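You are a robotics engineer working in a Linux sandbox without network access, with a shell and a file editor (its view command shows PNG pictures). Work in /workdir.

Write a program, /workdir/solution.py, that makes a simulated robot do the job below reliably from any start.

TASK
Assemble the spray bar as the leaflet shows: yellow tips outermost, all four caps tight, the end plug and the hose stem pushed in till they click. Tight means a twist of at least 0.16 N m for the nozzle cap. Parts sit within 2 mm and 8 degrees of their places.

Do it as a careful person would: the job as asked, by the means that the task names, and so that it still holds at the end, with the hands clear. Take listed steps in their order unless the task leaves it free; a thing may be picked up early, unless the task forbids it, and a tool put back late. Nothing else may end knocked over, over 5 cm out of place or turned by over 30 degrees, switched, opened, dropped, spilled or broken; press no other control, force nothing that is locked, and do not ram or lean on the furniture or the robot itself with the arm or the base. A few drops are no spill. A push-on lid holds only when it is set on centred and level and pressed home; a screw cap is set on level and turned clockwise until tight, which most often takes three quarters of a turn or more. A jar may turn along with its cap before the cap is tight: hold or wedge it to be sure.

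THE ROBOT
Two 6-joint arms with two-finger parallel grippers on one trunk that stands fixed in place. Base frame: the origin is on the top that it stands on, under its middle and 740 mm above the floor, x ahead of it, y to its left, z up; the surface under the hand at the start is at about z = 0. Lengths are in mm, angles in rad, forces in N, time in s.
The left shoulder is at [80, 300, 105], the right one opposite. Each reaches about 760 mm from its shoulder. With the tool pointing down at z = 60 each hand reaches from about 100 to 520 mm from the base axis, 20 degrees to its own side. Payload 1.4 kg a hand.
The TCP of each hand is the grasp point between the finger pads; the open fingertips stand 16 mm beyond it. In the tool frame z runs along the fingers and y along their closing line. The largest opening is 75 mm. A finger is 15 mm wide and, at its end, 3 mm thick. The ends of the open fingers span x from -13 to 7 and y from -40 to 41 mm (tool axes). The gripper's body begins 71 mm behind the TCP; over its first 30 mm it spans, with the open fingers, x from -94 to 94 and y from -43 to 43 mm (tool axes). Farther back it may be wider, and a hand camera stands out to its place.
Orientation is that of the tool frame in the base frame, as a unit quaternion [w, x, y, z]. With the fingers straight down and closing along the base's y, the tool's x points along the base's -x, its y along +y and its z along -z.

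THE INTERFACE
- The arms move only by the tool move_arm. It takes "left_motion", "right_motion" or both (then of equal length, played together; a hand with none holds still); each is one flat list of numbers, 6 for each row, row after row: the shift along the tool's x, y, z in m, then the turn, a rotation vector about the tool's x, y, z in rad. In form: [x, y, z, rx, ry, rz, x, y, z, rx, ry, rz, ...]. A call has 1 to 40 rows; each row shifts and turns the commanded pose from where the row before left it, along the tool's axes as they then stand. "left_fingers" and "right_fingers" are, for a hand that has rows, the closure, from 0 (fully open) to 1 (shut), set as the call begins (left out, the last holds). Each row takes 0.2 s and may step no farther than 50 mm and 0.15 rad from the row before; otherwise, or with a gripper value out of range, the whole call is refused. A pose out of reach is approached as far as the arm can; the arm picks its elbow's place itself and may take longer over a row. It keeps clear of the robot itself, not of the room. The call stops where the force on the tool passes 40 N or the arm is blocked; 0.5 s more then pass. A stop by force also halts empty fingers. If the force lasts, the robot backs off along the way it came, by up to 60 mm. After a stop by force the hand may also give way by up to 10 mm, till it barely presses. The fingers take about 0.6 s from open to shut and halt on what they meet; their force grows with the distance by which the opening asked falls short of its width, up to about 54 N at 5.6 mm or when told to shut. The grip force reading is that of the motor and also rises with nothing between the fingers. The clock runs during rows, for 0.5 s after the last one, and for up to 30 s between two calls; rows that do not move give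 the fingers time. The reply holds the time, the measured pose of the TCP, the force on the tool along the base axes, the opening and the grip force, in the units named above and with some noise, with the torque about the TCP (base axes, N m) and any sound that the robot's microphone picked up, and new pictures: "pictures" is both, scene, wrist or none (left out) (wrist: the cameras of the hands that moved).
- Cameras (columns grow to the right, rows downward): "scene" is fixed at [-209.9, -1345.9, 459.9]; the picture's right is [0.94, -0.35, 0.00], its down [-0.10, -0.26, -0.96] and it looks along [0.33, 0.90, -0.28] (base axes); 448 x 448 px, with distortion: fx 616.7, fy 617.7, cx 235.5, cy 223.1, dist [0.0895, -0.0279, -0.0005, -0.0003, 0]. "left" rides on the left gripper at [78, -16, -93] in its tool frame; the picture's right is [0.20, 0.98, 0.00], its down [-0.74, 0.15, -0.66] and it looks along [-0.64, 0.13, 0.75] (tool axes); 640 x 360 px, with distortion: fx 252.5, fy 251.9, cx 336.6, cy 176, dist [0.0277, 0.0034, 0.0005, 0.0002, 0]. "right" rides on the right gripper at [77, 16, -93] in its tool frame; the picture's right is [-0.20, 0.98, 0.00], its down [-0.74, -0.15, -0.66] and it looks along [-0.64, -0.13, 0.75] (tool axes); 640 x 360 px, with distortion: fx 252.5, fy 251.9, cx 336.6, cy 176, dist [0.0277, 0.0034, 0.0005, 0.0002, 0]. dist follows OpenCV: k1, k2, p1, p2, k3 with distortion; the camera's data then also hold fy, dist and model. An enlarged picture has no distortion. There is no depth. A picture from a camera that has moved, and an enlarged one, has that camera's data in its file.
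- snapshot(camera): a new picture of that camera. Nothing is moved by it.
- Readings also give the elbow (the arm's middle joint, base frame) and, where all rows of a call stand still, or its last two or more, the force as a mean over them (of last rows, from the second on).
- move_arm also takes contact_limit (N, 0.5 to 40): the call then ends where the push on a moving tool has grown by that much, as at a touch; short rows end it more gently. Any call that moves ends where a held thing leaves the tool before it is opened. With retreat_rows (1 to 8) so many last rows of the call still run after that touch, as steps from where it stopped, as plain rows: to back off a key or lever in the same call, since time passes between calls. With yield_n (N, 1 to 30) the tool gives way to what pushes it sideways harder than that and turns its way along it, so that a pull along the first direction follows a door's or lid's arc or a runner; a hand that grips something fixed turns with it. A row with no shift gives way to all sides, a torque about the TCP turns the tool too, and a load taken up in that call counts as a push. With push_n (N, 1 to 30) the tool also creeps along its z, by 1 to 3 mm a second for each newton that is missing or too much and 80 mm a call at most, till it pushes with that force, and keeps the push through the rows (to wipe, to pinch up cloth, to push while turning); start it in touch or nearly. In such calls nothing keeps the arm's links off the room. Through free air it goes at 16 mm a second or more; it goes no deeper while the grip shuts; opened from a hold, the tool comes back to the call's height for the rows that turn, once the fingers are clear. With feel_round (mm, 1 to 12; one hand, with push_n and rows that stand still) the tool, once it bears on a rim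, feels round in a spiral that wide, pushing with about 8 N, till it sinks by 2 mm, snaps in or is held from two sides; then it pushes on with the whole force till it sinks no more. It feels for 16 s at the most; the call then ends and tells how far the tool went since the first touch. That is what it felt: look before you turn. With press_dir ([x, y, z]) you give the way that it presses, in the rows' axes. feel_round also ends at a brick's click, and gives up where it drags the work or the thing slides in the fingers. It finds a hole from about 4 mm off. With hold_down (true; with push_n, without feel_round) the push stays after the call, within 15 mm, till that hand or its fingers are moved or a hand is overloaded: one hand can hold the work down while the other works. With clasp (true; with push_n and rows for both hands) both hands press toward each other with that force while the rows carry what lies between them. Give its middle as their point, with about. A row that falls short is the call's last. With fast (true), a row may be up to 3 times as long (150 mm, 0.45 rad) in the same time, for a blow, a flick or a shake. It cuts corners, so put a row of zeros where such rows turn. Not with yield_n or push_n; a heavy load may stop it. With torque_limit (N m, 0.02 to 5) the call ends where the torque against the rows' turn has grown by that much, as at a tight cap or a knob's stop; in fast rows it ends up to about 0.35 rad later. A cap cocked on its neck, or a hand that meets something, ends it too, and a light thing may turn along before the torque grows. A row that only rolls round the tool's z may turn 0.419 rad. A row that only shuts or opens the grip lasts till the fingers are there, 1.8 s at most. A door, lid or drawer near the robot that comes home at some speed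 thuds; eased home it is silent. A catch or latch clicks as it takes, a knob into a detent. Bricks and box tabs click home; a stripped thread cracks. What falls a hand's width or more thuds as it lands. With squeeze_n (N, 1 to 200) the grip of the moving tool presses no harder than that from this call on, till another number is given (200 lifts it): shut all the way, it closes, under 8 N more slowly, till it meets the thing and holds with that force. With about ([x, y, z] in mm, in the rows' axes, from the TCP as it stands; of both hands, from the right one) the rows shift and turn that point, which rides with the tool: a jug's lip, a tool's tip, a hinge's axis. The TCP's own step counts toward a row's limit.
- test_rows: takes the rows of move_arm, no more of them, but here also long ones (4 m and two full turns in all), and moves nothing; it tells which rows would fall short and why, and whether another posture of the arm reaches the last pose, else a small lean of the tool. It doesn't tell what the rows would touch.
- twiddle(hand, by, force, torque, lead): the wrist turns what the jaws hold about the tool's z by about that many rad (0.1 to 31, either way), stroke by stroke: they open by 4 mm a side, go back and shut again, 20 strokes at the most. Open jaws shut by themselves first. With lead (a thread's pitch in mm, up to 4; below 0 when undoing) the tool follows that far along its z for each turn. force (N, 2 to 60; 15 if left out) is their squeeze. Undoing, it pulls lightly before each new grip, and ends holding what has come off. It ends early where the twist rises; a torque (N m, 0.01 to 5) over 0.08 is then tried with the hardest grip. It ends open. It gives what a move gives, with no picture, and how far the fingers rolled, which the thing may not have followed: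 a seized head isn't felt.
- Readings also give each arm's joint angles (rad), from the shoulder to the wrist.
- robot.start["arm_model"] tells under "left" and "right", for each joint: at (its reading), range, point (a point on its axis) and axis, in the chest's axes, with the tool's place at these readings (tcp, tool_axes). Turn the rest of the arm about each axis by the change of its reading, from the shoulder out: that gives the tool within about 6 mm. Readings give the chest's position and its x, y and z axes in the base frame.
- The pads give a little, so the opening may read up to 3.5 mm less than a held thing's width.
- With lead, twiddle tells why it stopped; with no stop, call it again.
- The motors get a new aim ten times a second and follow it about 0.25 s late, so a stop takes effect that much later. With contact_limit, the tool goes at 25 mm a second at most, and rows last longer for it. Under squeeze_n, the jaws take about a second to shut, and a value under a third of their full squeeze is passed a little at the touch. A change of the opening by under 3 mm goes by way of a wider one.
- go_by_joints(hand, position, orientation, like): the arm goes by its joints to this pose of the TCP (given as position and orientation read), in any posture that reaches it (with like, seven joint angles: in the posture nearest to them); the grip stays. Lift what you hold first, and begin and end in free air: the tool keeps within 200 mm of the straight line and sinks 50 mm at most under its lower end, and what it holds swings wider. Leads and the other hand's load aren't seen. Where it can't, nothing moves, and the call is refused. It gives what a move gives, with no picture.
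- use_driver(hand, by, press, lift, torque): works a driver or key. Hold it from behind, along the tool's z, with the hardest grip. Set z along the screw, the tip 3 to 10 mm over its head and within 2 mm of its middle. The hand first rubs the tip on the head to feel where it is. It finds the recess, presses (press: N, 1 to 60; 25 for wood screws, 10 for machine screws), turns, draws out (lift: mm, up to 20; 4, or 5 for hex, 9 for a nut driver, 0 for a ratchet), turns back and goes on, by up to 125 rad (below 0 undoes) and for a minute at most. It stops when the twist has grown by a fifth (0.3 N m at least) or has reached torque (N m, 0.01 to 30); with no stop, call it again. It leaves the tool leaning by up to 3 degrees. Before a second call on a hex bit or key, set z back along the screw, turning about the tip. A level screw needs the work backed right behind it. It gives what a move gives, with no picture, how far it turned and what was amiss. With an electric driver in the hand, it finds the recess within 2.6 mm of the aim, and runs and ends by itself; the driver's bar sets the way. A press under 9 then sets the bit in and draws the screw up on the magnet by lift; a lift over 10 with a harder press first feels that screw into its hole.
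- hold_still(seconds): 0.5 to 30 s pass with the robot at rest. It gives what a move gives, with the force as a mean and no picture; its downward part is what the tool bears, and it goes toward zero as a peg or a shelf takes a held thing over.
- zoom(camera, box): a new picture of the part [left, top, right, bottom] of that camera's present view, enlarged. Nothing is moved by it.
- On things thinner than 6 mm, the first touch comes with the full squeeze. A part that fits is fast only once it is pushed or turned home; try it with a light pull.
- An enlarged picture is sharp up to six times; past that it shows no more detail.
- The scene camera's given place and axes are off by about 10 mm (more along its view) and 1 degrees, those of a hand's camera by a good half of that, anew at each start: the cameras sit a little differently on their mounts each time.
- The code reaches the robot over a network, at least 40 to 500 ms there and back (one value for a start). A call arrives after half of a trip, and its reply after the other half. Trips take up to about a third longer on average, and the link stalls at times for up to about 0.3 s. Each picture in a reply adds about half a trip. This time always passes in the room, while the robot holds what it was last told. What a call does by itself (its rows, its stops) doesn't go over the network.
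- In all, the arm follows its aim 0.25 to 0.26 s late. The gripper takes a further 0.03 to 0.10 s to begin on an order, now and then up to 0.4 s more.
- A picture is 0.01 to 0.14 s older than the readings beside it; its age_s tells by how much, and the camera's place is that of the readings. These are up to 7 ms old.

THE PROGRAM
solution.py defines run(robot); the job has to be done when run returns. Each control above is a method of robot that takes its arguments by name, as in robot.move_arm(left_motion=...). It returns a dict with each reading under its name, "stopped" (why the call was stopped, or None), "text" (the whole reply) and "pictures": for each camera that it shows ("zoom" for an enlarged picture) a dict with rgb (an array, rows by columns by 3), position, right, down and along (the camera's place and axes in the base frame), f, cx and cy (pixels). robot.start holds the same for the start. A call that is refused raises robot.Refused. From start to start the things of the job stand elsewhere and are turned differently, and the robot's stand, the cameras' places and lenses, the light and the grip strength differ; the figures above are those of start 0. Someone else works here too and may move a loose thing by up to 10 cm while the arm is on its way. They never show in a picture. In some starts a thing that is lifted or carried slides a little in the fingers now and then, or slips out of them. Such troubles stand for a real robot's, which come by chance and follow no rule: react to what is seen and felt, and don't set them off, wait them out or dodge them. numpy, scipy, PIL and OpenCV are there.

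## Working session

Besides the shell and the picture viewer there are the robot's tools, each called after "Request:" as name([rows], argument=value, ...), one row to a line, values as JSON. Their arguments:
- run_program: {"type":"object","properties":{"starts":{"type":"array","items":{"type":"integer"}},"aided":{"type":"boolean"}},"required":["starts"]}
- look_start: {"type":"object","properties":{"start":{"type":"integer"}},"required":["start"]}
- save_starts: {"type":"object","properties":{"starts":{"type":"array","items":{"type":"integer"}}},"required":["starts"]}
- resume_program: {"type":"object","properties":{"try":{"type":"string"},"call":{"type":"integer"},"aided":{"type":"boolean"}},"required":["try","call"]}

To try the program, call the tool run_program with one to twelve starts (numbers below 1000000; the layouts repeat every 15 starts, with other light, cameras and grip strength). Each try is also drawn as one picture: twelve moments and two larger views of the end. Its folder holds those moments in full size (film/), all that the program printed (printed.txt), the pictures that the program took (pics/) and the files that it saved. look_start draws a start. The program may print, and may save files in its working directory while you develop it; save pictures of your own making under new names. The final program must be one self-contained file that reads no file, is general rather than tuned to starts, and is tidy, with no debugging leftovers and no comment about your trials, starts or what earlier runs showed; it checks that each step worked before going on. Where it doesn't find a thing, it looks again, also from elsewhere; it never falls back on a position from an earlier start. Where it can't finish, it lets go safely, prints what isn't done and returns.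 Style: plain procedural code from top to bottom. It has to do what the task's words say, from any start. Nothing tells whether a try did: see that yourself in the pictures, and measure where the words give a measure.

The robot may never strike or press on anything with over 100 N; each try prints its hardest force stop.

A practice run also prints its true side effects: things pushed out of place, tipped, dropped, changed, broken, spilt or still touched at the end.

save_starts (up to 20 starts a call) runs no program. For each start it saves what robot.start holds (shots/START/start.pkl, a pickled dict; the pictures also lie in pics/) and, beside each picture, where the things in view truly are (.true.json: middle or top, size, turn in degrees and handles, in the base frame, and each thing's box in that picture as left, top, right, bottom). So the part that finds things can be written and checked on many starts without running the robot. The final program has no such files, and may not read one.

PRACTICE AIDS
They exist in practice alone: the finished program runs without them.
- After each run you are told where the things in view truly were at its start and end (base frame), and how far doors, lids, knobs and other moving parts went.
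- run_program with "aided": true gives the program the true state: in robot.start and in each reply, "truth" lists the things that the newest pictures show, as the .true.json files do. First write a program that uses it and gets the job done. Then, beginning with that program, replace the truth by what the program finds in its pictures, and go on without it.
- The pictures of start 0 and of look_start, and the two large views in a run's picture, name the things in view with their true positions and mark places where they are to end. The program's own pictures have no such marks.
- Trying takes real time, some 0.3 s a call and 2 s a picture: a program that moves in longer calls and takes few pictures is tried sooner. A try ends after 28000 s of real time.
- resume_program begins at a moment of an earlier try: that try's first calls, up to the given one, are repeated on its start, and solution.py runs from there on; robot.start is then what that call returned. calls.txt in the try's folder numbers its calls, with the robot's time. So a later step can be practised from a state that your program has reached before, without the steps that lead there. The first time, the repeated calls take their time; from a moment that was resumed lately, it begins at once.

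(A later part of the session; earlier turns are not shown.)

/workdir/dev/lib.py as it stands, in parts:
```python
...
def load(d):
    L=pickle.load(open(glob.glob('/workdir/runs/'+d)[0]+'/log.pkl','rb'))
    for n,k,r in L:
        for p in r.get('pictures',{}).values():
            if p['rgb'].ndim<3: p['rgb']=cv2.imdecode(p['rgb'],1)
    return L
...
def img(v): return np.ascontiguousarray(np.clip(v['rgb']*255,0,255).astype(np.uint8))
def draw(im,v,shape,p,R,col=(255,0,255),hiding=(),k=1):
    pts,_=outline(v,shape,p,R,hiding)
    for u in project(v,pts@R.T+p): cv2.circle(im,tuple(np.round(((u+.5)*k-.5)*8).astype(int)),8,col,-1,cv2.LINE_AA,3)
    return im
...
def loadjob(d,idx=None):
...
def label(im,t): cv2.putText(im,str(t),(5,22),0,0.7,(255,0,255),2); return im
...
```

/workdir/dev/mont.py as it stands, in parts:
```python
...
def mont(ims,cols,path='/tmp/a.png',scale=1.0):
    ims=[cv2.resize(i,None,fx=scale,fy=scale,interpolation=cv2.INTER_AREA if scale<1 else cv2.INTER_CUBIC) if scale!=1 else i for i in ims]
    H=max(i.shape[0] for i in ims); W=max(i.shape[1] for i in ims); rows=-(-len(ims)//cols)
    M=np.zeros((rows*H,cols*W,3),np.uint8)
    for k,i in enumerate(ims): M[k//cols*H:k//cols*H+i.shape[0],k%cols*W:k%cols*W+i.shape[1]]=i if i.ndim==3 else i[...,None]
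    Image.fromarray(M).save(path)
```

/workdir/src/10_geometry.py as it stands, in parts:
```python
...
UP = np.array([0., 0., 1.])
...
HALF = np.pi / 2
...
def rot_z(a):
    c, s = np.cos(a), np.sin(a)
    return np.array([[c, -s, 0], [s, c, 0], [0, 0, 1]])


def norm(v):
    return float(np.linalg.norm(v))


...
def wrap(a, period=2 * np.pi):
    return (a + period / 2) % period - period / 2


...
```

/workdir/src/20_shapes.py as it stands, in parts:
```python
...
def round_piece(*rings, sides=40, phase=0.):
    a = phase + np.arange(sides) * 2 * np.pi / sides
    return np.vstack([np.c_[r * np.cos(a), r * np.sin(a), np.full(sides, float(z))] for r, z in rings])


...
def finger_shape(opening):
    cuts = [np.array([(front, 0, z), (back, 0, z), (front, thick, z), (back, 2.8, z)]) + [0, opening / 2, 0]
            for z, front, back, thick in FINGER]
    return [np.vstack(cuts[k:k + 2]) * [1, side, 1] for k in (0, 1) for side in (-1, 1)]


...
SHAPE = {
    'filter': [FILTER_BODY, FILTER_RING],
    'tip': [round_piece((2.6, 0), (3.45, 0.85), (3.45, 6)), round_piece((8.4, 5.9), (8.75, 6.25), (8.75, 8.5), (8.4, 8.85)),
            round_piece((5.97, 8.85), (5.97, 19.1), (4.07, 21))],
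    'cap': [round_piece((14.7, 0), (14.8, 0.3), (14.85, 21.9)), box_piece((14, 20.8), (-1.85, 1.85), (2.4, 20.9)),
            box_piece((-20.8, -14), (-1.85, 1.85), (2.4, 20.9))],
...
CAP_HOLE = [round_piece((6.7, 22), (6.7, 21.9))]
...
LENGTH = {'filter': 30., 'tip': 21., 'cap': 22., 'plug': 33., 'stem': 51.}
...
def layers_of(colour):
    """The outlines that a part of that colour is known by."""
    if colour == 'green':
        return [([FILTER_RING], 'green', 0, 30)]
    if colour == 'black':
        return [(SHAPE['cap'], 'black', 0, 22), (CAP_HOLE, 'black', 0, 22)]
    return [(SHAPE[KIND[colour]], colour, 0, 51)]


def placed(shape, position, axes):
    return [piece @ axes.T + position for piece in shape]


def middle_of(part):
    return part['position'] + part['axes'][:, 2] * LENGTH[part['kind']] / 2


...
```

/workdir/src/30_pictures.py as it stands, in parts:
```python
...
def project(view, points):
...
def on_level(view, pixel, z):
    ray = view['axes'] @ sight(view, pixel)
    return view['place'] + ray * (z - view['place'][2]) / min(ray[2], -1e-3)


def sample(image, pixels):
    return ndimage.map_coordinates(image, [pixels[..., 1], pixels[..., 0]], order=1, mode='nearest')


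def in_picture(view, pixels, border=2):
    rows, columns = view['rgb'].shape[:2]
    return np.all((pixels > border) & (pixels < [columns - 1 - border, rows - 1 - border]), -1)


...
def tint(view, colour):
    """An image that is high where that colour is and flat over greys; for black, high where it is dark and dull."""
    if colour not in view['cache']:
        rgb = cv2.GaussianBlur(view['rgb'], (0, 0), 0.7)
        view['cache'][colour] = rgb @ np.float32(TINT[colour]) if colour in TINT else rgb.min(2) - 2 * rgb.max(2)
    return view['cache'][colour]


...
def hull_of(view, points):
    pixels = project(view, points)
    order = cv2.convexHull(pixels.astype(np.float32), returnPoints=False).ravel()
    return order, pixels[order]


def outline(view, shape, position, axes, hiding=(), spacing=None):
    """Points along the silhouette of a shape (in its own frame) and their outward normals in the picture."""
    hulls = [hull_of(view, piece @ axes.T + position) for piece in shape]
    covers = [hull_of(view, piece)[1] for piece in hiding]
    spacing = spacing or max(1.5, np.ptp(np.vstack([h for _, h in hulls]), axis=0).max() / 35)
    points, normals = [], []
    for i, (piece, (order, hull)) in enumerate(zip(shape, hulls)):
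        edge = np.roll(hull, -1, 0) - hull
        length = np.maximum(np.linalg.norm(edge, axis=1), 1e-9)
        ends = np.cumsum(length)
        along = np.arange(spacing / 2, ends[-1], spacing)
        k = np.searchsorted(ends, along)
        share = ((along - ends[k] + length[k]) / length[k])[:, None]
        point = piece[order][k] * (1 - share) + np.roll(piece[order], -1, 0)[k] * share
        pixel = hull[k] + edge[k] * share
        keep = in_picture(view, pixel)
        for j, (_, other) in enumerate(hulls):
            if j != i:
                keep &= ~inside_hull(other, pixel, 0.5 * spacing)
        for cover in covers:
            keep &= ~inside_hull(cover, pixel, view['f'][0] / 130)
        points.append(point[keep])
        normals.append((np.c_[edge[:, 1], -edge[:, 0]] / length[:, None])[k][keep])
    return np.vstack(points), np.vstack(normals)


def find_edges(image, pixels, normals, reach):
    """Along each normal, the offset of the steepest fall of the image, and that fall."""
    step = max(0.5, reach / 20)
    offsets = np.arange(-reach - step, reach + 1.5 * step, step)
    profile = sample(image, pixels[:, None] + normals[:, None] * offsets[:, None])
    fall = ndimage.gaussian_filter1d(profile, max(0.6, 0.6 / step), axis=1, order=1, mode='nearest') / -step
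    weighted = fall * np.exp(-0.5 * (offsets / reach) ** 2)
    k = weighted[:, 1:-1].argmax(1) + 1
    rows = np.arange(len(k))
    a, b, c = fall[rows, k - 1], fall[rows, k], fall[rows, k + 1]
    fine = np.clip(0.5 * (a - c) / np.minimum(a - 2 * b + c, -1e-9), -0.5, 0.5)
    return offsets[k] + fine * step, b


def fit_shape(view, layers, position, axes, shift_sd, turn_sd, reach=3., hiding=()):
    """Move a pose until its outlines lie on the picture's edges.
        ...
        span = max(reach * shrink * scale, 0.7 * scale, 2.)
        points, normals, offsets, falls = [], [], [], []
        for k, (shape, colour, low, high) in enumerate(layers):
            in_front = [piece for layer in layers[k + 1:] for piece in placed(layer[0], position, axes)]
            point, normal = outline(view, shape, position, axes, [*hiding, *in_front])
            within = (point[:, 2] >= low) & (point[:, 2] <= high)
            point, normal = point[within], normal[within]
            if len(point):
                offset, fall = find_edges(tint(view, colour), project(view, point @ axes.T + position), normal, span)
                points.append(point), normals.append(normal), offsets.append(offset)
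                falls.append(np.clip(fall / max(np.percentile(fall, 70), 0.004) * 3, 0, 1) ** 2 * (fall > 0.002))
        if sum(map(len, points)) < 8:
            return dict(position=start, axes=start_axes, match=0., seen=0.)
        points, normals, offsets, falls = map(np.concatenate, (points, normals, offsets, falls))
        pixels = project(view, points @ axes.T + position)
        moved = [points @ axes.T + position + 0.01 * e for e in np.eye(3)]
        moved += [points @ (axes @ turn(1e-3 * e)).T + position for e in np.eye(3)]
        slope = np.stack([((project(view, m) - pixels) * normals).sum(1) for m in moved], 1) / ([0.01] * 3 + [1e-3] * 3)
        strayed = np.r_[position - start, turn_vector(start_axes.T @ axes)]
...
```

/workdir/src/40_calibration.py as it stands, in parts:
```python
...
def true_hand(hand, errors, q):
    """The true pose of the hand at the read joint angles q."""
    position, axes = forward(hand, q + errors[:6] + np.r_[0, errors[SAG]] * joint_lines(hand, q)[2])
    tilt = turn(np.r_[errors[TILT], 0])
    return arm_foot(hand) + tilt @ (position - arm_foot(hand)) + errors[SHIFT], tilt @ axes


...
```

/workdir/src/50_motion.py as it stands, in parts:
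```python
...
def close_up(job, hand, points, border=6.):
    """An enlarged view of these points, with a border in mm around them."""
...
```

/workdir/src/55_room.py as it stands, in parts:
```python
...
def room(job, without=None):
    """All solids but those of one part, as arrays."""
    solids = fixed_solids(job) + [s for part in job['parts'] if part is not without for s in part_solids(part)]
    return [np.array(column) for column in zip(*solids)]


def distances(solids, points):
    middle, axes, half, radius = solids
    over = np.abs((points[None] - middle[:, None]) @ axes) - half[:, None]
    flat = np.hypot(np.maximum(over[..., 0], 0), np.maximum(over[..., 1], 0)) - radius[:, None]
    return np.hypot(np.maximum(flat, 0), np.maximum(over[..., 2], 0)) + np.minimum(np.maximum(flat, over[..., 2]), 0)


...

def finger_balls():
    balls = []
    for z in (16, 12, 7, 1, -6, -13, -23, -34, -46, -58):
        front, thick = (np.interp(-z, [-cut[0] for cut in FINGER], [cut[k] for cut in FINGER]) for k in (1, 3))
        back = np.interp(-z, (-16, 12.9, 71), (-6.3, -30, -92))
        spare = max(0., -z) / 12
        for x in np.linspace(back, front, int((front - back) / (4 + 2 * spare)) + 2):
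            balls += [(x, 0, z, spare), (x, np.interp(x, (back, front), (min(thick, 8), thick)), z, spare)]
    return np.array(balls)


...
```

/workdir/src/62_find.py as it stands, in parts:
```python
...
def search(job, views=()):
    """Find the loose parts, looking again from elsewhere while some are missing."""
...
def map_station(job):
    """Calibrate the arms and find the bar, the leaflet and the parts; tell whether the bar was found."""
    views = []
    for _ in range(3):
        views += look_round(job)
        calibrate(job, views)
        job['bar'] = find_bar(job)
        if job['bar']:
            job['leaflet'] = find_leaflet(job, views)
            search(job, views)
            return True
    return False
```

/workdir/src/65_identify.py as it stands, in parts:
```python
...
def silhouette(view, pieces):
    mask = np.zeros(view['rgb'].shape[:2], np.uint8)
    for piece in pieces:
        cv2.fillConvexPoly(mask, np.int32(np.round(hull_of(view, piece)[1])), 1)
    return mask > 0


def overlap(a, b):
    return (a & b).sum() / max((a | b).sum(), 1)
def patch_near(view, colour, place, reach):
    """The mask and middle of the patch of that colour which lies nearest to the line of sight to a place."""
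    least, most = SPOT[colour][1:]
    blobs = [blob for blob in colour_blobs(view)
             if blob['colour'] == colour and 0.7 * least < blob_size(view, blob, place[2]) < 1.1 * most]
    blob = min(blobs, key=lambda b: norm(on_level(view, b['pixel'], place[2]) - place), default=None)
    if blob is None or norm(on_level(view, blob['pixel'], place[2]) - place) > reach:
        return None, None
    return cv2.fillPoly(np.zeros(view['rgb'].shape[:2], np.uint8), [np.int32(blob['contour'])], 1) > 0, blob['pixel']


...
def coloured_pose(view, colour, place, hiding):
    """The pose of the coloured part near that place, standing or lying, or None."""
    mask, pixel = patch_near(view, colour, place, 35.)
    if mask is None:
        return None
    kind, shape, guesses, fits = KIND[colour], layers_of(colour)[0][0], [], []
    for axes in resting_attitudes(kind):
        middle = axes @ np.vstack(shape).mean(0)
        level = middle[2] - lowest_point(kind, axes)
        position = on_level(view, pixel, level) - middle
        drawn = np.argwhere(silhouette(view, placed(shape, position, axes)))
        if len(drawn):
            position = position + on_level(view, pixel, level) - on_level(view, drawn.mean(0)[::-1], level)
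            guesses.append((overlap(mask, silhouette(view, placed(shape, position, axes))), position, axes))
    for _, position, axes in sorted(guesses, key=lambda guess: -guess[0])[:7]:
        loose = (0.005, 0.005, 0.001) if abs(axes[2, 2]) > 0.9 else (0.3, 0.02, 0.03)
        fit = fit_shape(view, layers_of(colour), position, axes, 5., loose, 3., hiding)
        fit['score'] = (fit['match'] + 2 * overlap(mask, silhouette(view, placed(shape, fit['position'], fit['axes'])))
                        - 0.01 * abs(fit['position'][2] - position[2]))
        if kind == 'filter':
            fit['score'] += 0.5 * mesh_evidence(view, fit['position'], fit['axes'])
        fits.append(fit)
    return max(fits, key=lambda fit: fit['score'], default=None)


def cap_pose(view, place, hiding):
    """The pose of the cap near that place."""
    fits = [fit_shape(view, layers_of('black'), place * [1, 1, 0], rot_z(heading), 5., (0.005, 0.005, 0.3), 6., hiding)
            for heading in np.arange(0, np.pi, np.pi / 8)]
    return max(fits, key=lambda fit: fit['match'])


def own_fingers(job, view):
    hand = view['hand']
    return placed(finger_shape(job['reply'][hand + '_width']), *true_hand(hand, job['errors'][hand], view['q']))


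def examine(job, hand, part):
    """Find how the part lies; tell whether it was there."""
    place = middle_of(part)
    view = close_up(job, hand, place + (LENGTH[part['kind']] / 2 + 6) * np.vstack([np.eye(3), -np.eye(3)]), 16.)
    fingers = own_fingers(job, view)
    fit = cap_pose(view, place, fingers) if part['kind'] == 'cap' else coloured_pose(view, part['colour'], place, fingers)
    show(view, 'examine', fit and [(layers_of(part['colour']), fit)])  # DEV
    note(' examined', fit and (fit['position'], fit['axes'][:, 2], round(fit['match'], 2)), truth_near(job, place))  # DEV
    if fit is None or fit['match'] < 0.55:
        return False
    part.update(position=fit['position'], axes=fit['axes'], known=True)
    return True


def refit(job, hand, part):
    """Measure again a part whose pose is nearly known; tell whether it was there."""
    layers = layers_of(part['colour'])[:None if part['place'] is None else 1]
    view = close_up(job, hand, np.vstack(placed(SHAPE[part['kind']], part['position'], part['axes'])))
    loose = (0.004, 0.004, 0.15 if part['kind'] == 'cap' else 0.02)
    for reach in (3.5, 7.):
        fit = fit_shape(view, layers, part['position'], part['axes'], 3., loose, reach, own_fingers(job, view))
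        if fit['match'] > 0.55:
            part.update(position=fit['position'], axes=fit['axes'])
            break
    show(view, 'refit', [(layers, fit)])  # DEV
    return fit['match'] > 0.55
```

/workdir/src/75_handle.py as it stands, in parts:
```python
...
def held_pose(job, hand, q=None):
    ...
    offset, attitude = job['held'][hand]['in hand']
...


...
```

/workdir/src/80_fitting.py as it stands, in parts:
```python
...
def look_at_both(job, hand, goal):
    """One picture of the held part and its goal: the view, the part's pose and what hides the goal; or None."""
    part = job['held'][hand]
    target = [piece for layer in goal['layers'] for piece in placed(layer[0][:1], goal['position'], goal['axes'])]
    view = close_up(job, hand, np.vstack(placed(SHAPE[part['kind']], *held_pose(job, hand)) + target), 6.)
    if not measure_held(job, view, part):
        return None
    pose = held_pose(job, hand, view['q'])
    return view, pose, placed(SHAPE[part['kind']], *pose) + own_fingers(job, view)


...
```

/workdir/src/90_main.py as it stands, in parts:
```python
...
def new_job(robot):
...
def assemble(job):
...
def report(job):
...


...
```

```bash
cd /workdir; python - <<'E'
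import re
def sub(f,a,b,n=1):
    s=open(f).read(); assert s.count(a)>=1,(f,a); open(f,'w').write(s.replace(a,b) if n==0 else s.replace(a,b,n))
f='src/30_pictures.py'
sub(f,"""        keep = in_picture(view, pixel)
""","""        keep = in_picture(view, pixel)
        if 'hidden' in view:
            keep &= sample(view['hidden'], pixel) == 0
""")
sub(f,"""def find_edges(image, pixels, normals, reach):
    \"\"\"Along each normal, the offset of the steepest fall of the image, and that fall.\"\"\"
""","""def find_edges(view, colour, pixels, normals, reach):
    \"\"\"Along each normal, the offset of the steepest fall of a colour (for 'any': of any change), and its size.\"\"\"
""")
sub(f,"profile = sample(image, pixels","profile = sample(tint(view, colour), pixels")
sub(f,"""    weighted = fall * np.exp(""","""    if colour == 'any':
        fall = np.abs(fall)
    weighted = fall * np.exp(""")
sub(f,"find_edges(tint(view, colour), project(","find_edges(view, colour, project(")
f='src/55_room.py'
sub(f,"""def finger_balls():""","""def hidden_by(view, solids, point):
    \"\"\"The mask of those solids that stand on the camera's side of a point.\"\"\"
    mask = np.zeros(view['rgb'].shape[:2], np.uint8)
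    gap = distances(solids, point + np.vstack([np.zeros(3), np.eye(3)]))
    in_front = (gap[:, 0] > 3) & (gap[:, 0] < 90) & ((gap[:, 1:] - gap[:, :1]) @ (view['place'] - point) < -gap[:, 0])
    for middle, axes, half, radius in zip(*(column[in_front] for column in solids)):
        rim = round_piece((radius + 1, -half[2] - 1), (radius + 1, half[2] + 1), sides=16, phase=np.pi / 16)
        corners = (rim + np.sign(rim) * half * [1, 1, 0]) @ axes.T + middle
        depth = (corners - view['place']) @ view['axes'][:, 2] - 15
        cuts = [a + (b - a) * da / (da - db) for a, da in zip(corners, depth) for b, db in zip(corners, depth) if da > 0 > db]
        if depth.max() > 0:
            cv2.fillConvexPoly(mask, np.int32(hull_of(view, np.vstack([corners[depth > 0], *cuts]))[1]), 1)
    return mask


def view_past(job, hand, points, border, middle, without):
    \"\"\"An enlarged view in which is marked what known things hide of the one with that middle.\"\"\"
    view = close_up(job, hand, points, border)
    solids = room(dict(job, parts=[part for part in job['parts'] if part['known']]), without)
    view['hidden'] = hidden_by(view, solids, middle)
    return view


def finger_balls():""")
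f='src/65_identify.py'
sub(f,"""    return mask > 0


def overlap""","""    return mask > view['hidden']


def overlap""")
sub(f,"""    return cv2.fillPoly(np.zeros(view['rgb'].shape[:2], np.uint8), [np.int32(blob['contour'])], 1) > 0, blob['pixel']""",
"""    mask = cv2.fillPoly(np.zeros(view['rgb'].shape[:2], np.uint8), [np.int32(blob['contour'])], 1) > view['hidden']
    return (mask, np.argwhere(mask).mean(0)[::-1]) if mask.any() else (None, None)""")
sub(f,"""        drawn = np.argwhere(silhouette(view, placed(shape, position, axes)))
        if len(drawn):
            position = position + on_level(view, pixel, level) - on_level(view, drawn.mean(0)[::-1], level)
            guesses.append((overlap(mask, silhouette(view, placed(shape, position, axes))), position, axes))
""","""        for _ in range(3):
            drawn = cv2.moments(np.uint8(silhouette(view, placed(shape, position, axes))))
            if drawn['m00']:
                centre = np.array([drawn['m10'], drawn['m01']]) / drawn['m00']
                position = position + on_level(view, pixel, level) - on_level(view, centre, level)
        guesses.append((overlap(mask, silhouette(view, placed(shape, position, axes))), position, axes))
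""")
sub(f,"0.7 * least < blob_size","0.5 * least < blob_size")
sub(f,"view = close_up(job, hand, place + (LENGTH[part['kind']] / 2 + 6) * np.vstack([np.eye(3), -np.eye(3)]), 16.)",
"view = view_past(job, hand, place + (LENGTH[part['kind']] / 2 + 6) * np.vstack([np.eye(3), -np.eye(3)]), 16., place, part)")
sub(f,"view = close_up(job, hand, np.vstack(placed(SHAPE[part['kind']], part['position'], part['axes'])))",
"view = view_past(job, hand, np.vstack(placed(SHAPE[part['kind']], part['position'], part['axes'])), 6., middle_of(part), part)")
f='src/80_fitting.py'
sub(f,"""    view = close_up(job, hand, np.vstack(placed(SHAPE[part['kind']], *held_pose(job, hand)) + target), 6.)
""","""    view = view_past(job, hand, np.vstack(placed(SHAPE[part['kind']], *held_pose(job, hand)) + target), 6.,
                     goal['position'] + goal['entry'] * goal['out'], part)
""")
E
cat > dev/logger.py <<'E'

import pickle, traceback, time
np.set_printoptions(precision=1, suppress=True, linewidth=250, legacy='1.25')
class Log:
    def __init__(s,robot): s.r=robot; s.log=[('start',{},robot.start)]; s.start=robot.start; s.Refused=robot.Refused; s.truth=robot.start.get('truth',[])
    def __getattr__(s,n):
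        f=getattr(s.r,n)
        def g(**k):
            r=f(**k); keep=dict(r)
            if 'pictures' in r: keep['pictures']={c:dict(p,rgb=cv2.imencode('.jpg',p['rgb'],[cv2.IMWRITE_JPEG_QUALITY,97,cv2.IMWRITE_JPEG_SAMPLING_FACTOR,cv2.IMWRITE_JPEG_SAMPLING_FACTOR_444])[1]) for c,p in r['pictures'].items()}
            if r.get('truth'): s.truth=r['truth']
            s.log.append((n,k,keep))
            ex=[l for l in r['text'].split('\n') if n=='move_arm' and not l.startswith(('left_','right_','left joints','right joints','chest','time_s'))]
            if ex: note('   >>',[l[:130] for l in ex])
            return r
        return g
def slim(job): return {k:v for k,v in job.items() if k not in ('robot','reply','views')}
def truth_near(job,p):
    T=[t for t in job['robot'].truth if norm(np.array(t['centre'])-p)<35]
    return [(t['name'][-6:],[round(c) for c in t['centre']],t['tilt']) for t in T]
def main(job): assemble(job); report(job)
def run(robot):
    robot=Log(robot); JOB[0]=dict(robot=robot); job=new_job(robot); JOB[0]=job
    try: main(job)
    except Exception: print(traceback.format_exc()[-1200:])
    finally:
        pickle.dump(robot.log,open('log.pkl','wb')); pickle.dump(slim(job),open('job.pkl','wb')); pickle.dump(FITS,open('fits.pkl','wb'))
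SHOWN=[0]; JOB=[None]; FITS=[]
def note(*a): open('notes.txt','a').write('%d '%(len(JOB[0]['robot'].log)-1)+' '.join(str(x) for x in a)+'\n')
def show(view,name,fits,hiding=()):
    im=np.ascontiguousarray(np.clip(view['rgb']**0.8*255,0,255).astype(np.uint8)); t=''
    if 'hidden' in view: cv2.drawContours(im,cv2.findContours(view['hidden'],cv2.RETR_LIST,cv2.CHAIN_APPROX_SIMPLE)[0],-1,(0,255,255),1)
    for layers,fit in fits or []:
        t+=' %.2f'%fit['match']
        for k,(sh,col,lo,hi) in enumerate(layers):
            p,_=outline(view,sh,fit['position'],fit['axes'],list(hiding)+[q for l in layers[k+1:] for q in placed(l[0],fit['position'],fit['axes'])]); p=p[(p[:,2]>=lo)&(p[:,2]<=hi)]
            for u in project(view,p@fit['axes'].T+fit['position']): cv2.circle(im,tuple(np.round(u*8).astype(int).tolist()),12,(255,0,255),-1,cv2.LINE_AA,3)
    n=len(JOB[0]['robot'].log)-1
    FITS.append(dict(i=n,name=name,colours=[l[1] for l in fits[0][0]] if fits else None,fit=fits[0][1] if fits else None,hiding=[np.float32(h) for h in hiding],place=view['place'],axes=view['axes'],
                     hidden=cv2.imencode('.png',view['hidden'])[1] if 'hidden' in view else None))
    cv2.putText(im,'%d %s%s'%(n,name,t),(5,25),0,0.9,(255,0,255),2); SHOWN[0]+=1
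    cv2.imwrite('dbg_%03d_%03d_%s.jpg'%(SHOWN[0],n,name),im[...,::-1],[cv2.IMWRITE_JPEG_QUALITY,80])
E
cat > /tmp/t.py <<'E'
exec(open('/workdir/dev/lib.py').read())
import re
def fingers(job,L,v):
    r=[x[2] for x in L[:v['i']] if x[0]=='move_arm'][-1]; return placed(finger_shape(r[v['hand']+'_width']), *true_hand(v['hand'], job['errors'][v['hand']], v['q']))
S=[]
for s in (0,4,10):
    N=open(f'/workdir/runs/013_start{s}/notes.txt').read().split('\n'); idx={}; black=False
    for l in N:
        if 'PLAN' in l: black='black' in l
        if black and 'examined (' in l: idx[int(l.split()[0])]=('ex',np.array(eval(re.search(r'array\((\[.*?\])',l).group(1))))
        if black and ' held ' in l and 'thing' not in l: idx[int(l.split()[0])]=('held',None)
        if black and 'regrip' in l: idx[int(l.split()[0])]=('re',np.array([float(x) for x in re.search(r'\[(.*?)\]',l).group(1).split()]))
    L,V,job=loadjob(f'013_start{s}',idx)
    for v in V:
        k,p=idx[v['i']]; F=fingers(job,L,v); v['rgb']=v['rgb'].astype(np.float16)
        if k=='held':
            P,A=true_hand(v['hand'], job['errors'][v['hand']], v['q']); p=P+A[:,2]*10-13*UP
        if k!='re' or v['i']%3==0: S.append((s,k,v,p,F))
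    del L
pickle.dump(S,open('/tmp/caps.pkl','wb')); print(len(S))
E
python /tmp/t.py
cat > /tmp/t2.py <<'E'
exec(open('/workdir/dev/lib.py').read())
S=pickle.load(open('/tmp/caps.pkl','rb'))
TOP=[round_piece((14.85,21.9),(14.85,21.8))]
VAR={'old':layers_of('black'),'any':[(SHAPE['cap'],'any',0,22),(CAP_HOLE,'any',0,22)],'top':[(SHAPE['cap'],'any',0,22),(TOP,'any',0,22),(CAP_HOLE,'any',0,22)],'mix':[(SHAPE['cap'],'black',0,22),(TOP,'any',0,22),(CAP_HOLE,'any',0,22)]}
out={k:[] for k in VAR}; ims=[]
for s,k,v,p,F in S:
    v['rgb']=v['rgb'].astype(np.float32); row=[]
    for n,Ly in VAR.items():
        Ly=Ly[:-1] if k=='re' else Ly
        f=max([fit_shape(v,Ly,p,rot_z(h),3.,(0.005,0.005,0.3),4.,F) for h in np.arange(0,np.pi,np.pi/6)],key=lambda f:f['match'])
        out[n].append((k,f['match'],f['position']-p)); row.append(f)
    if min(r['match'] for r in row[2:])<0.72:
        im=img(v)
        for sh,*_ in VAR['top']: draw(im,v,sh,row[2]['position'],row[2]['axes'],hiding=F)
        ims.append(label(im,f"{s} {v['i']} "+' '.join('%.2f'%r['match'] for r in row)))
    v['cache']={}; v['rgb']=None
for n,o in out.items():
    for k in ('ex','held','re'):
        m=np.array([x[1] for x in o if x[0]==k]); d=np.array([x[2] for x in o if x[0]==k]); print(n,k,len(m),np.percentile(m,[0,10,50]),d.mean(0),d.std(0))
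mont(ims[:9],3)
E
cat dev/mont.py; python /tmp/t2.py
```

```text
93
import numpy as np, cv2
from PIL import Image
def mont(ims,cols,path='/tmp/a.png',scale=1.0):
    ims=[cv2.resize(i,None,fx=scale,fy=scale,interpolation=cv2.INTER_AREA if scale<1 else cv2.INTER_CUBIC) if scale!=1 else i for i in ims]
    H=max(i.shape[0] for i in ims); W=max(i.shape[1] for i in ims); rows=-(-len(ims)//cols)
    M=np.zeros((rows*H,cols*W,3),np.uint8)
    for k,i in enumerate(ims): M[k//cols*H:k//cols*H+i.shape[0],k%cols*W:k%cols*W+i.shape[1]]=i if i.ndim==3 else i[...,None]
    Image.fromarray(M).save(path)
old ex 25 [0.57 0.77 0.86] [ 0.02  0.02 -0.05] [0.1  0.09 0.12]
old held 43 [0.38 0.78 0.87] [0.32 0.05 0.74] [0.37 0.9  0.93]
old re 25 [0.7  0.74 0.86] [-0.01 -0.05  0.04] [0.06 0.09 0.06]
any ex 25 [0.72 0.81 0.87] [-0.14  0.05  0.37] [0.28 0.21 0.59]
any held 43 [0.7  0.77 0.88] [0.32 0.06 0.75] [0.37 0.87 0.95]
any re 25 [0.65 0.71 0.82] [ 0.02 -0.15  0.14] [0.09 0.15 0.15]
top ex 25 [0.74 0.79 0.84] [-0.3   0.05  0.73] [0.35 0.39 0.51]
top held 43 [0.64 0.74 0.79] [0.25 0.03 0.86] [0.34 0.88 1.05]
top re 25 [0.65 0.69 0.73] [ 0.   -0.25  0.23] [0.15 0.17 0.16]
mix ex 25 [0.71 0.76 0.81] [-0.25  0.03  0.63] [0.32 0.27 0.52]
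mix held 43 [0.62 0.74 0.79] [0.25 0.04 0.84] [0.35 0.89 1.05]
mix re 25 [0.66 0.7  0.74] [-0.03 -0.14  0.12] [0.09 0.15 0.11]
```

View /tmp/a.png

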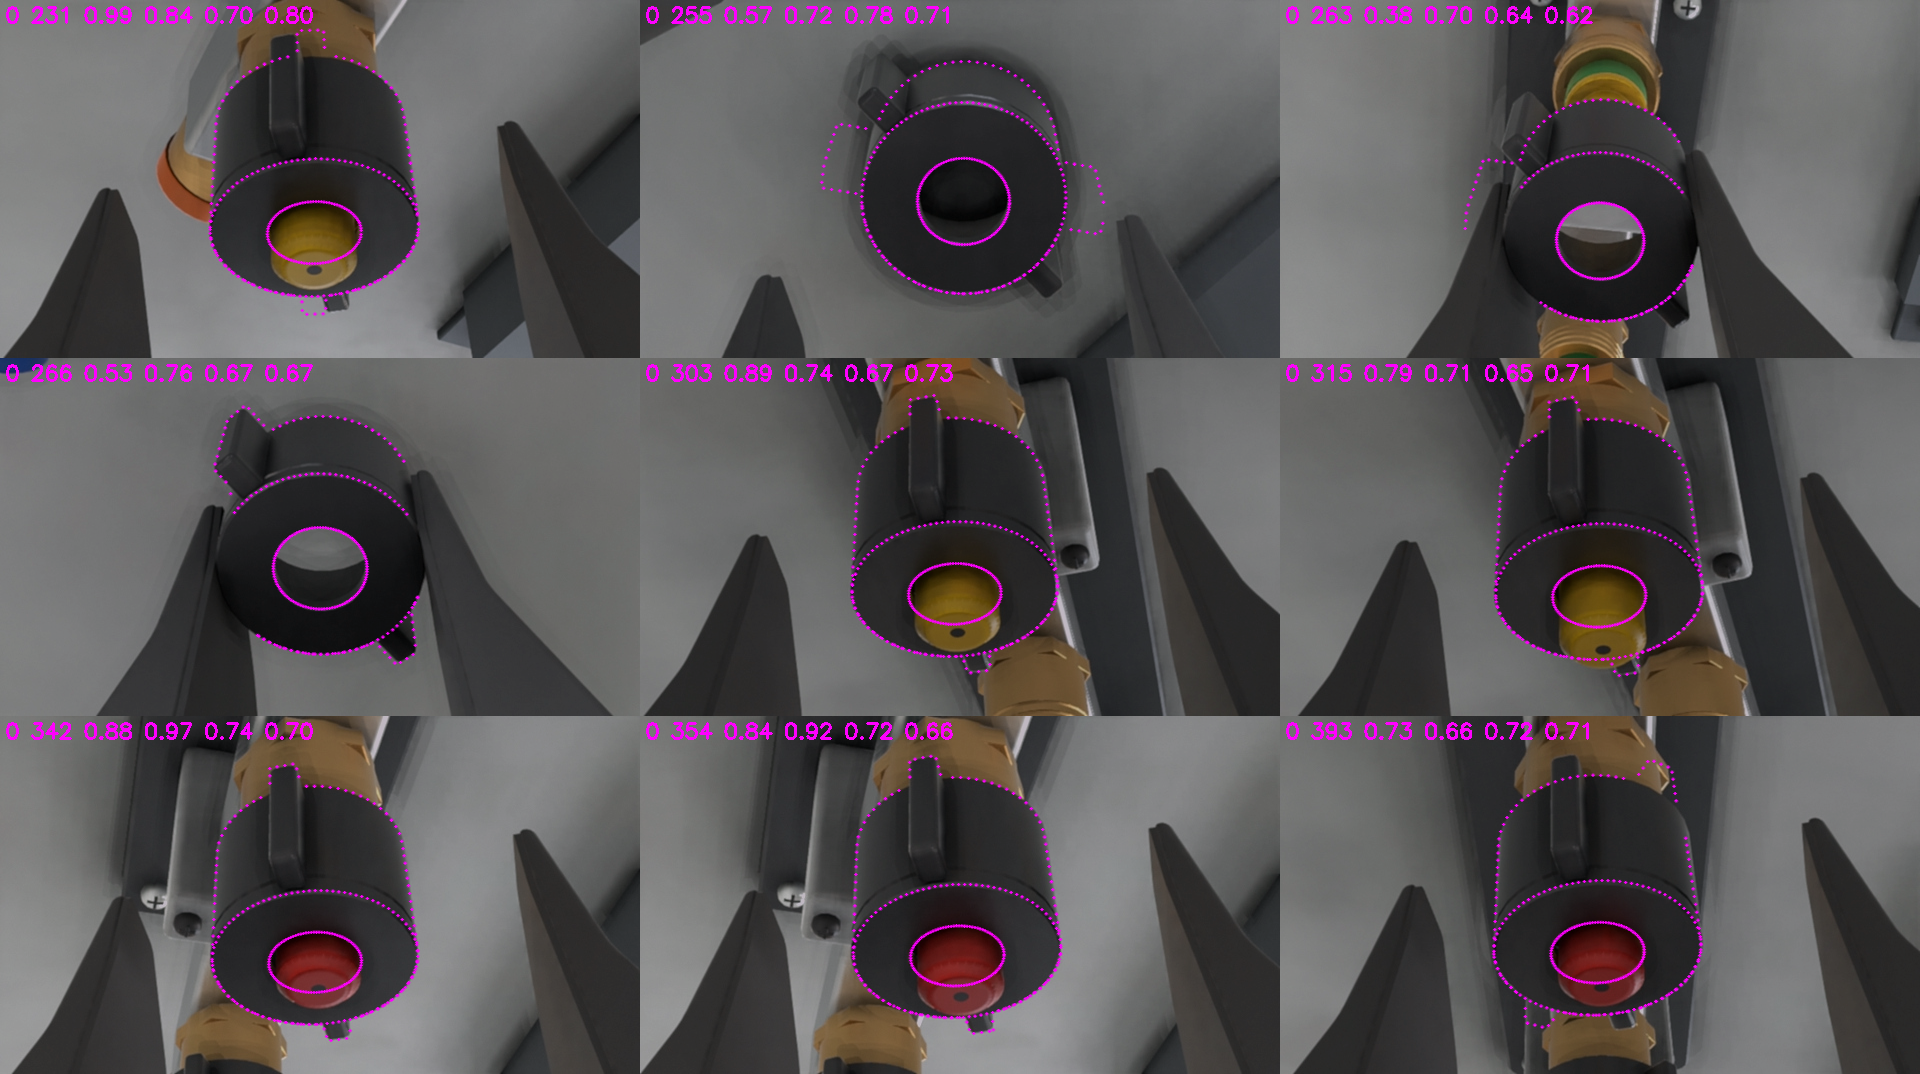

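```bash
cd /workdir; cat > /tmp/t2.py <<'E'
exec(open('/workdir/dev/lib.py').read())
src=open('/workdir/src/30_pictures.py').read().replace("max(np.percentile(fall, 70), 0.004)","np.clip(np.percentile(fall, 70), 0.004, LIM)"); exec(src)
S=pickle.load(open('/tmp/caps.pkl','rb'))
B=[(SHAPE['cap'],'black',0,22),(CAP_HOLE,'any',0,22)]
VAR={'old':(layers_of('black'),9),'hole':(B,9),'hole.03':(B,0.03),'hole.015':(B,0.015)}
out={k:[] for k in VAR}; ims=[]
for s,k,v,p,F in S:
    v['rgb']=v['rgb'].astype(np.float32); row=[]
    for n,(Ly,LIM) in VAR.items():
        Ly=Ly[:-1] if k=='re' else Ly
        f=max([fit_shape(v,Ly,p,rot_z(h),3.,(0.005,0.005,0.3),4.,F) for h in np.arange(0,np.pi,np.pi/8)],key=lambda f:f['match'])
        f['h']=np.arctan2(f['axes'][1,0],f['axes'][0,0]); row.append(f)
        out[n].append((k,f['match'],f['position']-p,abs(wrap(f['h']-row[0]['h'],np.pi))>0.15))
    if min(r['match'] for r in row[1:])<0.72 or out['hole'][-1][3] or out['hole.03'][-1][3]:
        im=img(v)
        draw(im,v,SHAPE['cap'],row[2]['position'],row[2]['axes'],hiding=F); draw(im,v,SHAPE['cap'],row[1]['position'],row[1]['axes'],(0,255,0),hiding=F)
        ims.append(label(im,f"{s} {v['i']} "+' '.join('%.2f'%r['match'] for r in row)))
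    v['cache']={}; v['rgb']=None
for n,o in out.items():
    for k in ('ex','held','re'):
        m=np.array([x[1] for x in o if x[0]==k]); d=np.array([x[2] for x in o if x[0]==k]); print(n,k,len(m),np.percentile(m,[0,10,50]),d.mean(0),d.std(0),sum(x[3] for x in o if x[0]==k))
mont(ims[:9],3,scale=0.7)
E
python /tmp/t2.py
```

```text
old ex 25 [0.57 0.81 0.88] [-0.01  0.01 -0.  ] [0.04 0.05 0.06] 0
old held 43 [0.4  0.77 0.93] [0.35 0.06 0.7 ] [0.34 0.88 0.96] 0
old re 25 [0.7  0.77 0.92] [-0.01 -0.02  0.01] [0.04 0.05 0.03] 0
hole ex 25 [0.63 0.81 0.88] [-0.01  0.02  0.04] [0.06 0.08 0.26] 3
hole held 43 [0.65 0.78 0.93] [0.35 0.06 0.7 ] [0.35 0.88 0.97] 1
hole re 25 [0.7  0.77 0.92] [-0.01 -0.02  0.01] [0.04 0.05 0.03] 0
hole.03 ex 25 [0.64 0.81 0.89] [-0.01  0.01  0.07] [0.12 0.14 0.51] 2
hole.03 held 43 [0.73 0.79 0.93] [0.34 0.06 0.71] [0.34 0.88 0.99] 3
hole.03 re 25 [0.76 0.84 0.93] [-0.03  0.01 -0.02] [0.06 0.09 0.07] 0
hole.015 ex 25 [0.73 0.82 0.89] [-0.01  0.02  0.04] [0.13 0.16 0.4 ] 3
hole.015 held 43 [0.75 0.83 0.94] [0.34 0.07 0.74] [0.35 0.89 1.02] 4
hole.015 re 25 [0.77 0.85 0.93] [-0.03  0.02 -0.03] [0.07 0.1  0.07] 0
```

View /tmp/a.png

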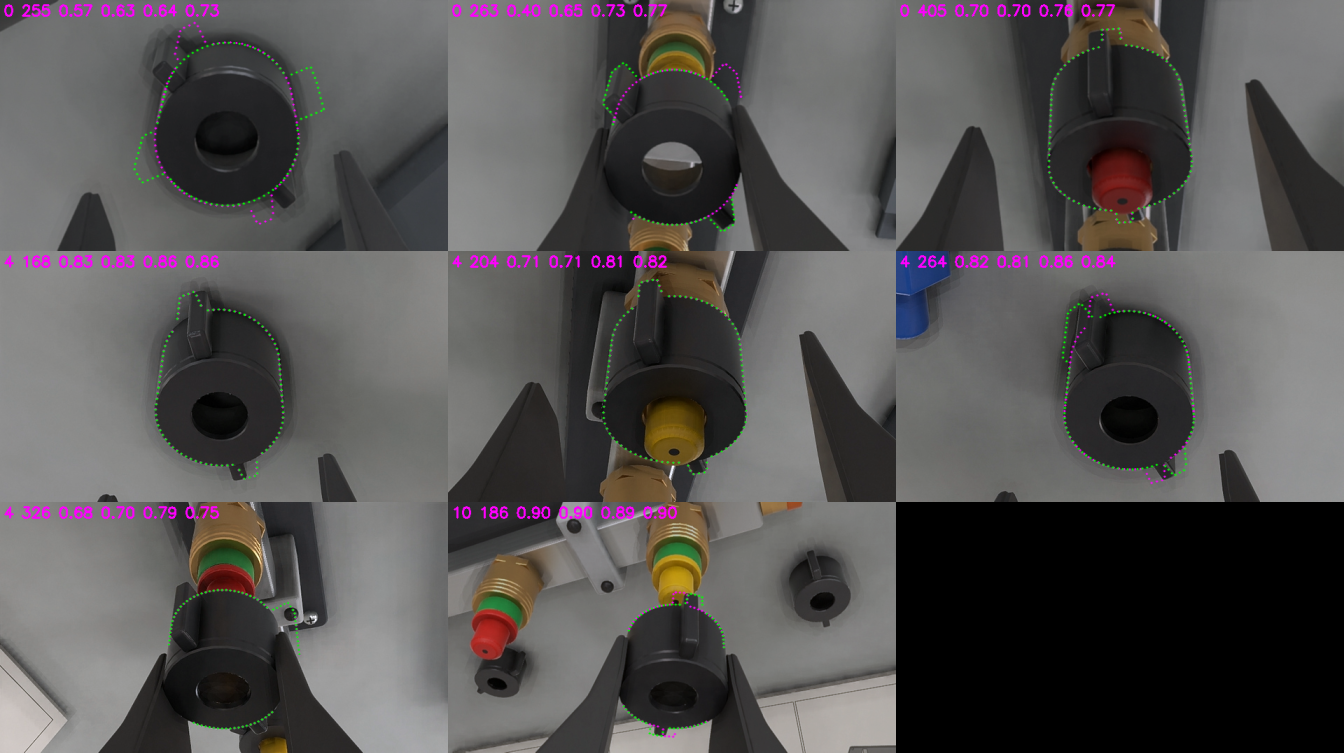

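```bash
cd /workdir; python - <<'E'
def sub(f,a,b,n=1):
    s=open(f).read(); assert s.count(a)>=1,(f,a); open(f,'w').write(s.replace(a,b) if n==0 else s.replace(a,b,n))
sub('src/30_pictures.py',"max(np.percentile(fall, 70), 0.004)","np.clip(np.percentile(fall, 70), 0.004, 0.03)")
sub('src/20_shapes.py',"(CAP_HOLE, 'black', 0, 22)","(CAP_HOLE, 'any', 0, 22)")
s=open('src/65_identify.py').read()
a=s.index("def cap_pose"); b=s.index("def own_fingers")
s=s[:a]+'''def with_wings(view, position, axes, hiding):
    """A cap's axes, turned about z till its wings lie where the picture shows them."""
    body, dark = placed(SHAPE['cap'][:1], position, axes), tint(view, 'black')
    step = 0.8 * view['f'][0] / norm(position - view['place'])

    def contrast(turned):
        points, normals = outline(view, SHAPE['cap'][1:], position, turned, body + hiding, 3.)
        pixels = project(view, points @ turned.T + position)
        return np.clip(sample(dark, pixels - step * normals) - sample(dark, pixels + step * normals), -0.25, 0.25).sum()

    return max((axes @ rot_z(angle) for angle in np.arange(-HALF, HALF, 0.045)), key=contrast)


def cap_pose(view, place, hiding):
    """The pose of the cap near that place."""
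    body = [(shape[:1], *rest) for shape, *rest in layers_of('black')]
    fit = fit_shape(view, body, place * [1, 1, 0], np.eye(3), 5., 0.005, 6., hiding)
    axes = with_wings(view, fit['position'], fit['axes'], hiding)
    return fit_shape(view, layers_of('black'), fit['position'], axes, 2., (0.005, 0.005, 0.03), 1.5, hiding)


'''+s[b:]
open('src/65_identify.py','w').write(s)
E
cat > /tmp/t2.py <<'E'
exec(open('/workdir/dev/lib.py').read())
S=pickle.load(open('/tmp/caps.pkl','rb')); ims=[]; M=[]
for s,k,v,p,F in S:
    v['rgb']=v['rgb'].astype(np.float32)
    Ly=layers_of('black')[:1 if k=='re' else 2]; t=time.time()
    f=fit_shape(v,[(sh[:1],*r) for sh,*r in Ly],p+[3,-3,0],np.eye(3),5.,0.005,6.,F)
    A=with_wings(v,f['position'],f['axes'],F); f=fit_shape(v,Ly,f['position'],A,2.,(0.005,0.005,0.03),1.5,F); M.append((k,f['match'],f['position']-p))
    im=img(v); im=(255*(im/255)**0.7).astype(np.uint8); draw(im,v,SHAPE['cap'][1:],f['position'],f['axes'],hiding=[]); c=project(v,f['position']+11*UP).astype(int); h=int(26*v['f'][0]/norm(p-v['place'])*1.25)
    im=np.pad(im,((300,300),(300,300),(0,0)))[c[1]+300-h:c[1]+300+h,c[0]+300-h:c[0]+300+h]
    ims.append(cv2.resize(im,(140,140),interpolation=cv2.INTER_AREA)); v['cache']={}; v['rgb']=None
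print(time.time()-t)
for k in ('ex','held','re'):
    m=np.array([x[1] for x in M if x[0]==k]); d=np.array([x[2] for x in M if x[0]==k]); print(k,len(m),np.percentile(m,[0,10,50]),d.mean(0),d.std(0))
mont(ims,12)
E
python /tmp/t2.py
```

```text
0.2559943199157715
ex 25 [0.75 0.79 0.9 ] [-0.06  0.05  0.02] [0.12 0.17 0.48]
held 43 [0.42 0.72 0.95] [ 0.08 -0.03  1.12] [1.2  0.88 1.56]
re 25 [0.51 0.6  0.93] [ 0.19 -0.72  0.64] [0.75 2.25 2.04]
```

View /tmp/a.png

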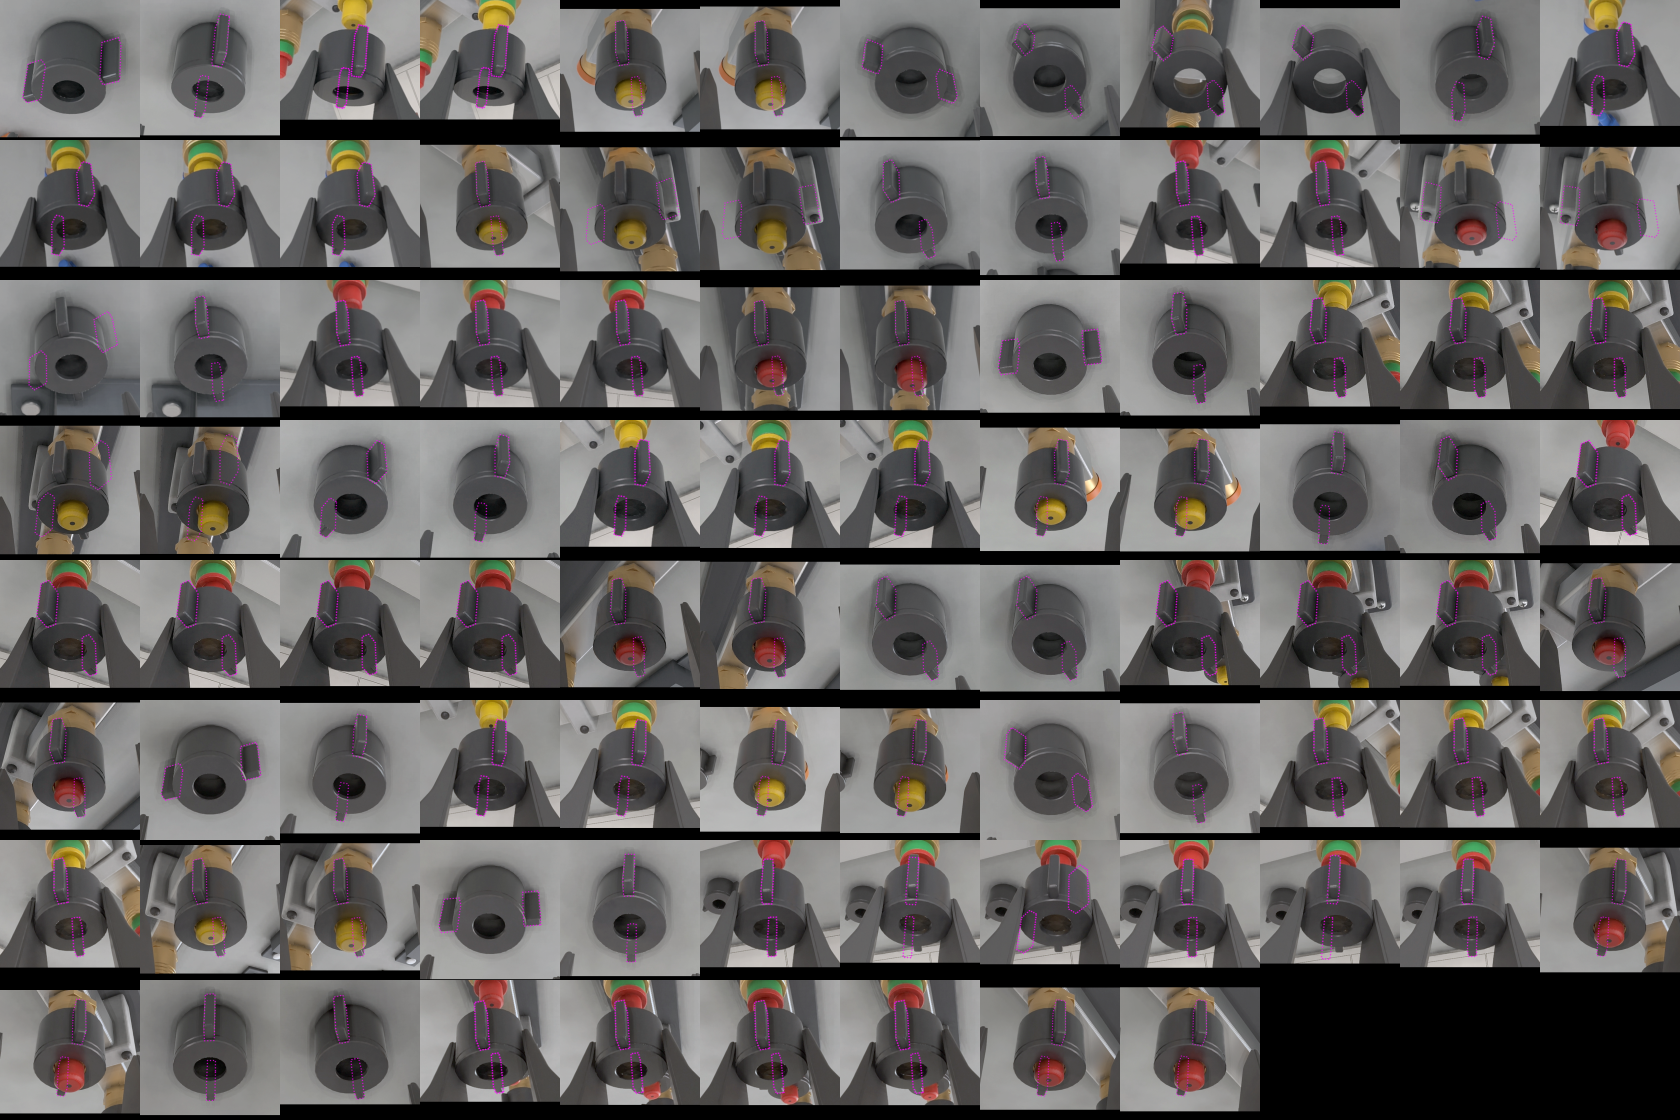

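```bash
cd /workdir; python - <<'E'
def sub(f,a,b,n=1):
    s=open(f).read(); assert s.count(a)>=1,(f,a); open(f,'w').write(s.replace(a,b) if n==0 else s.replace(a,b,n))
sub('src/65_identify.py',"return np.clip(sample(dark, pixels - step * normals) - sample(dark, pixels + step * normals), -0.25, 0.25).sum()",
"return np.clip(sample(dark, pixels - step * normals) - sample(dark, pixels + step * normals) - 0.06, -0.1, 0.1).sum()")
E
sed -i 's/^for s,k,v,p,F in S:/for s,k,v,p,F in S[::1]:\n    if k=="held": continue/; s/for k in (.ex.,.held.,.re.)/for k in ("ex","re")/; s/p+\[3,-3,0\]/p+([3,-3,0] if k=="ex" else 0)/' /tmp/t2.py; python /tmp/t2.py
```

```text
0.4561648368835449
ex 25 [0.75 0.81 0.9 ] [-0.06  0.05  0.01] [0.12 0.17 0.48]
re 25 [0.84 0.86 0.93] [-0.05 -0.01 -0.01] [0.08 0.14 0.09]
```

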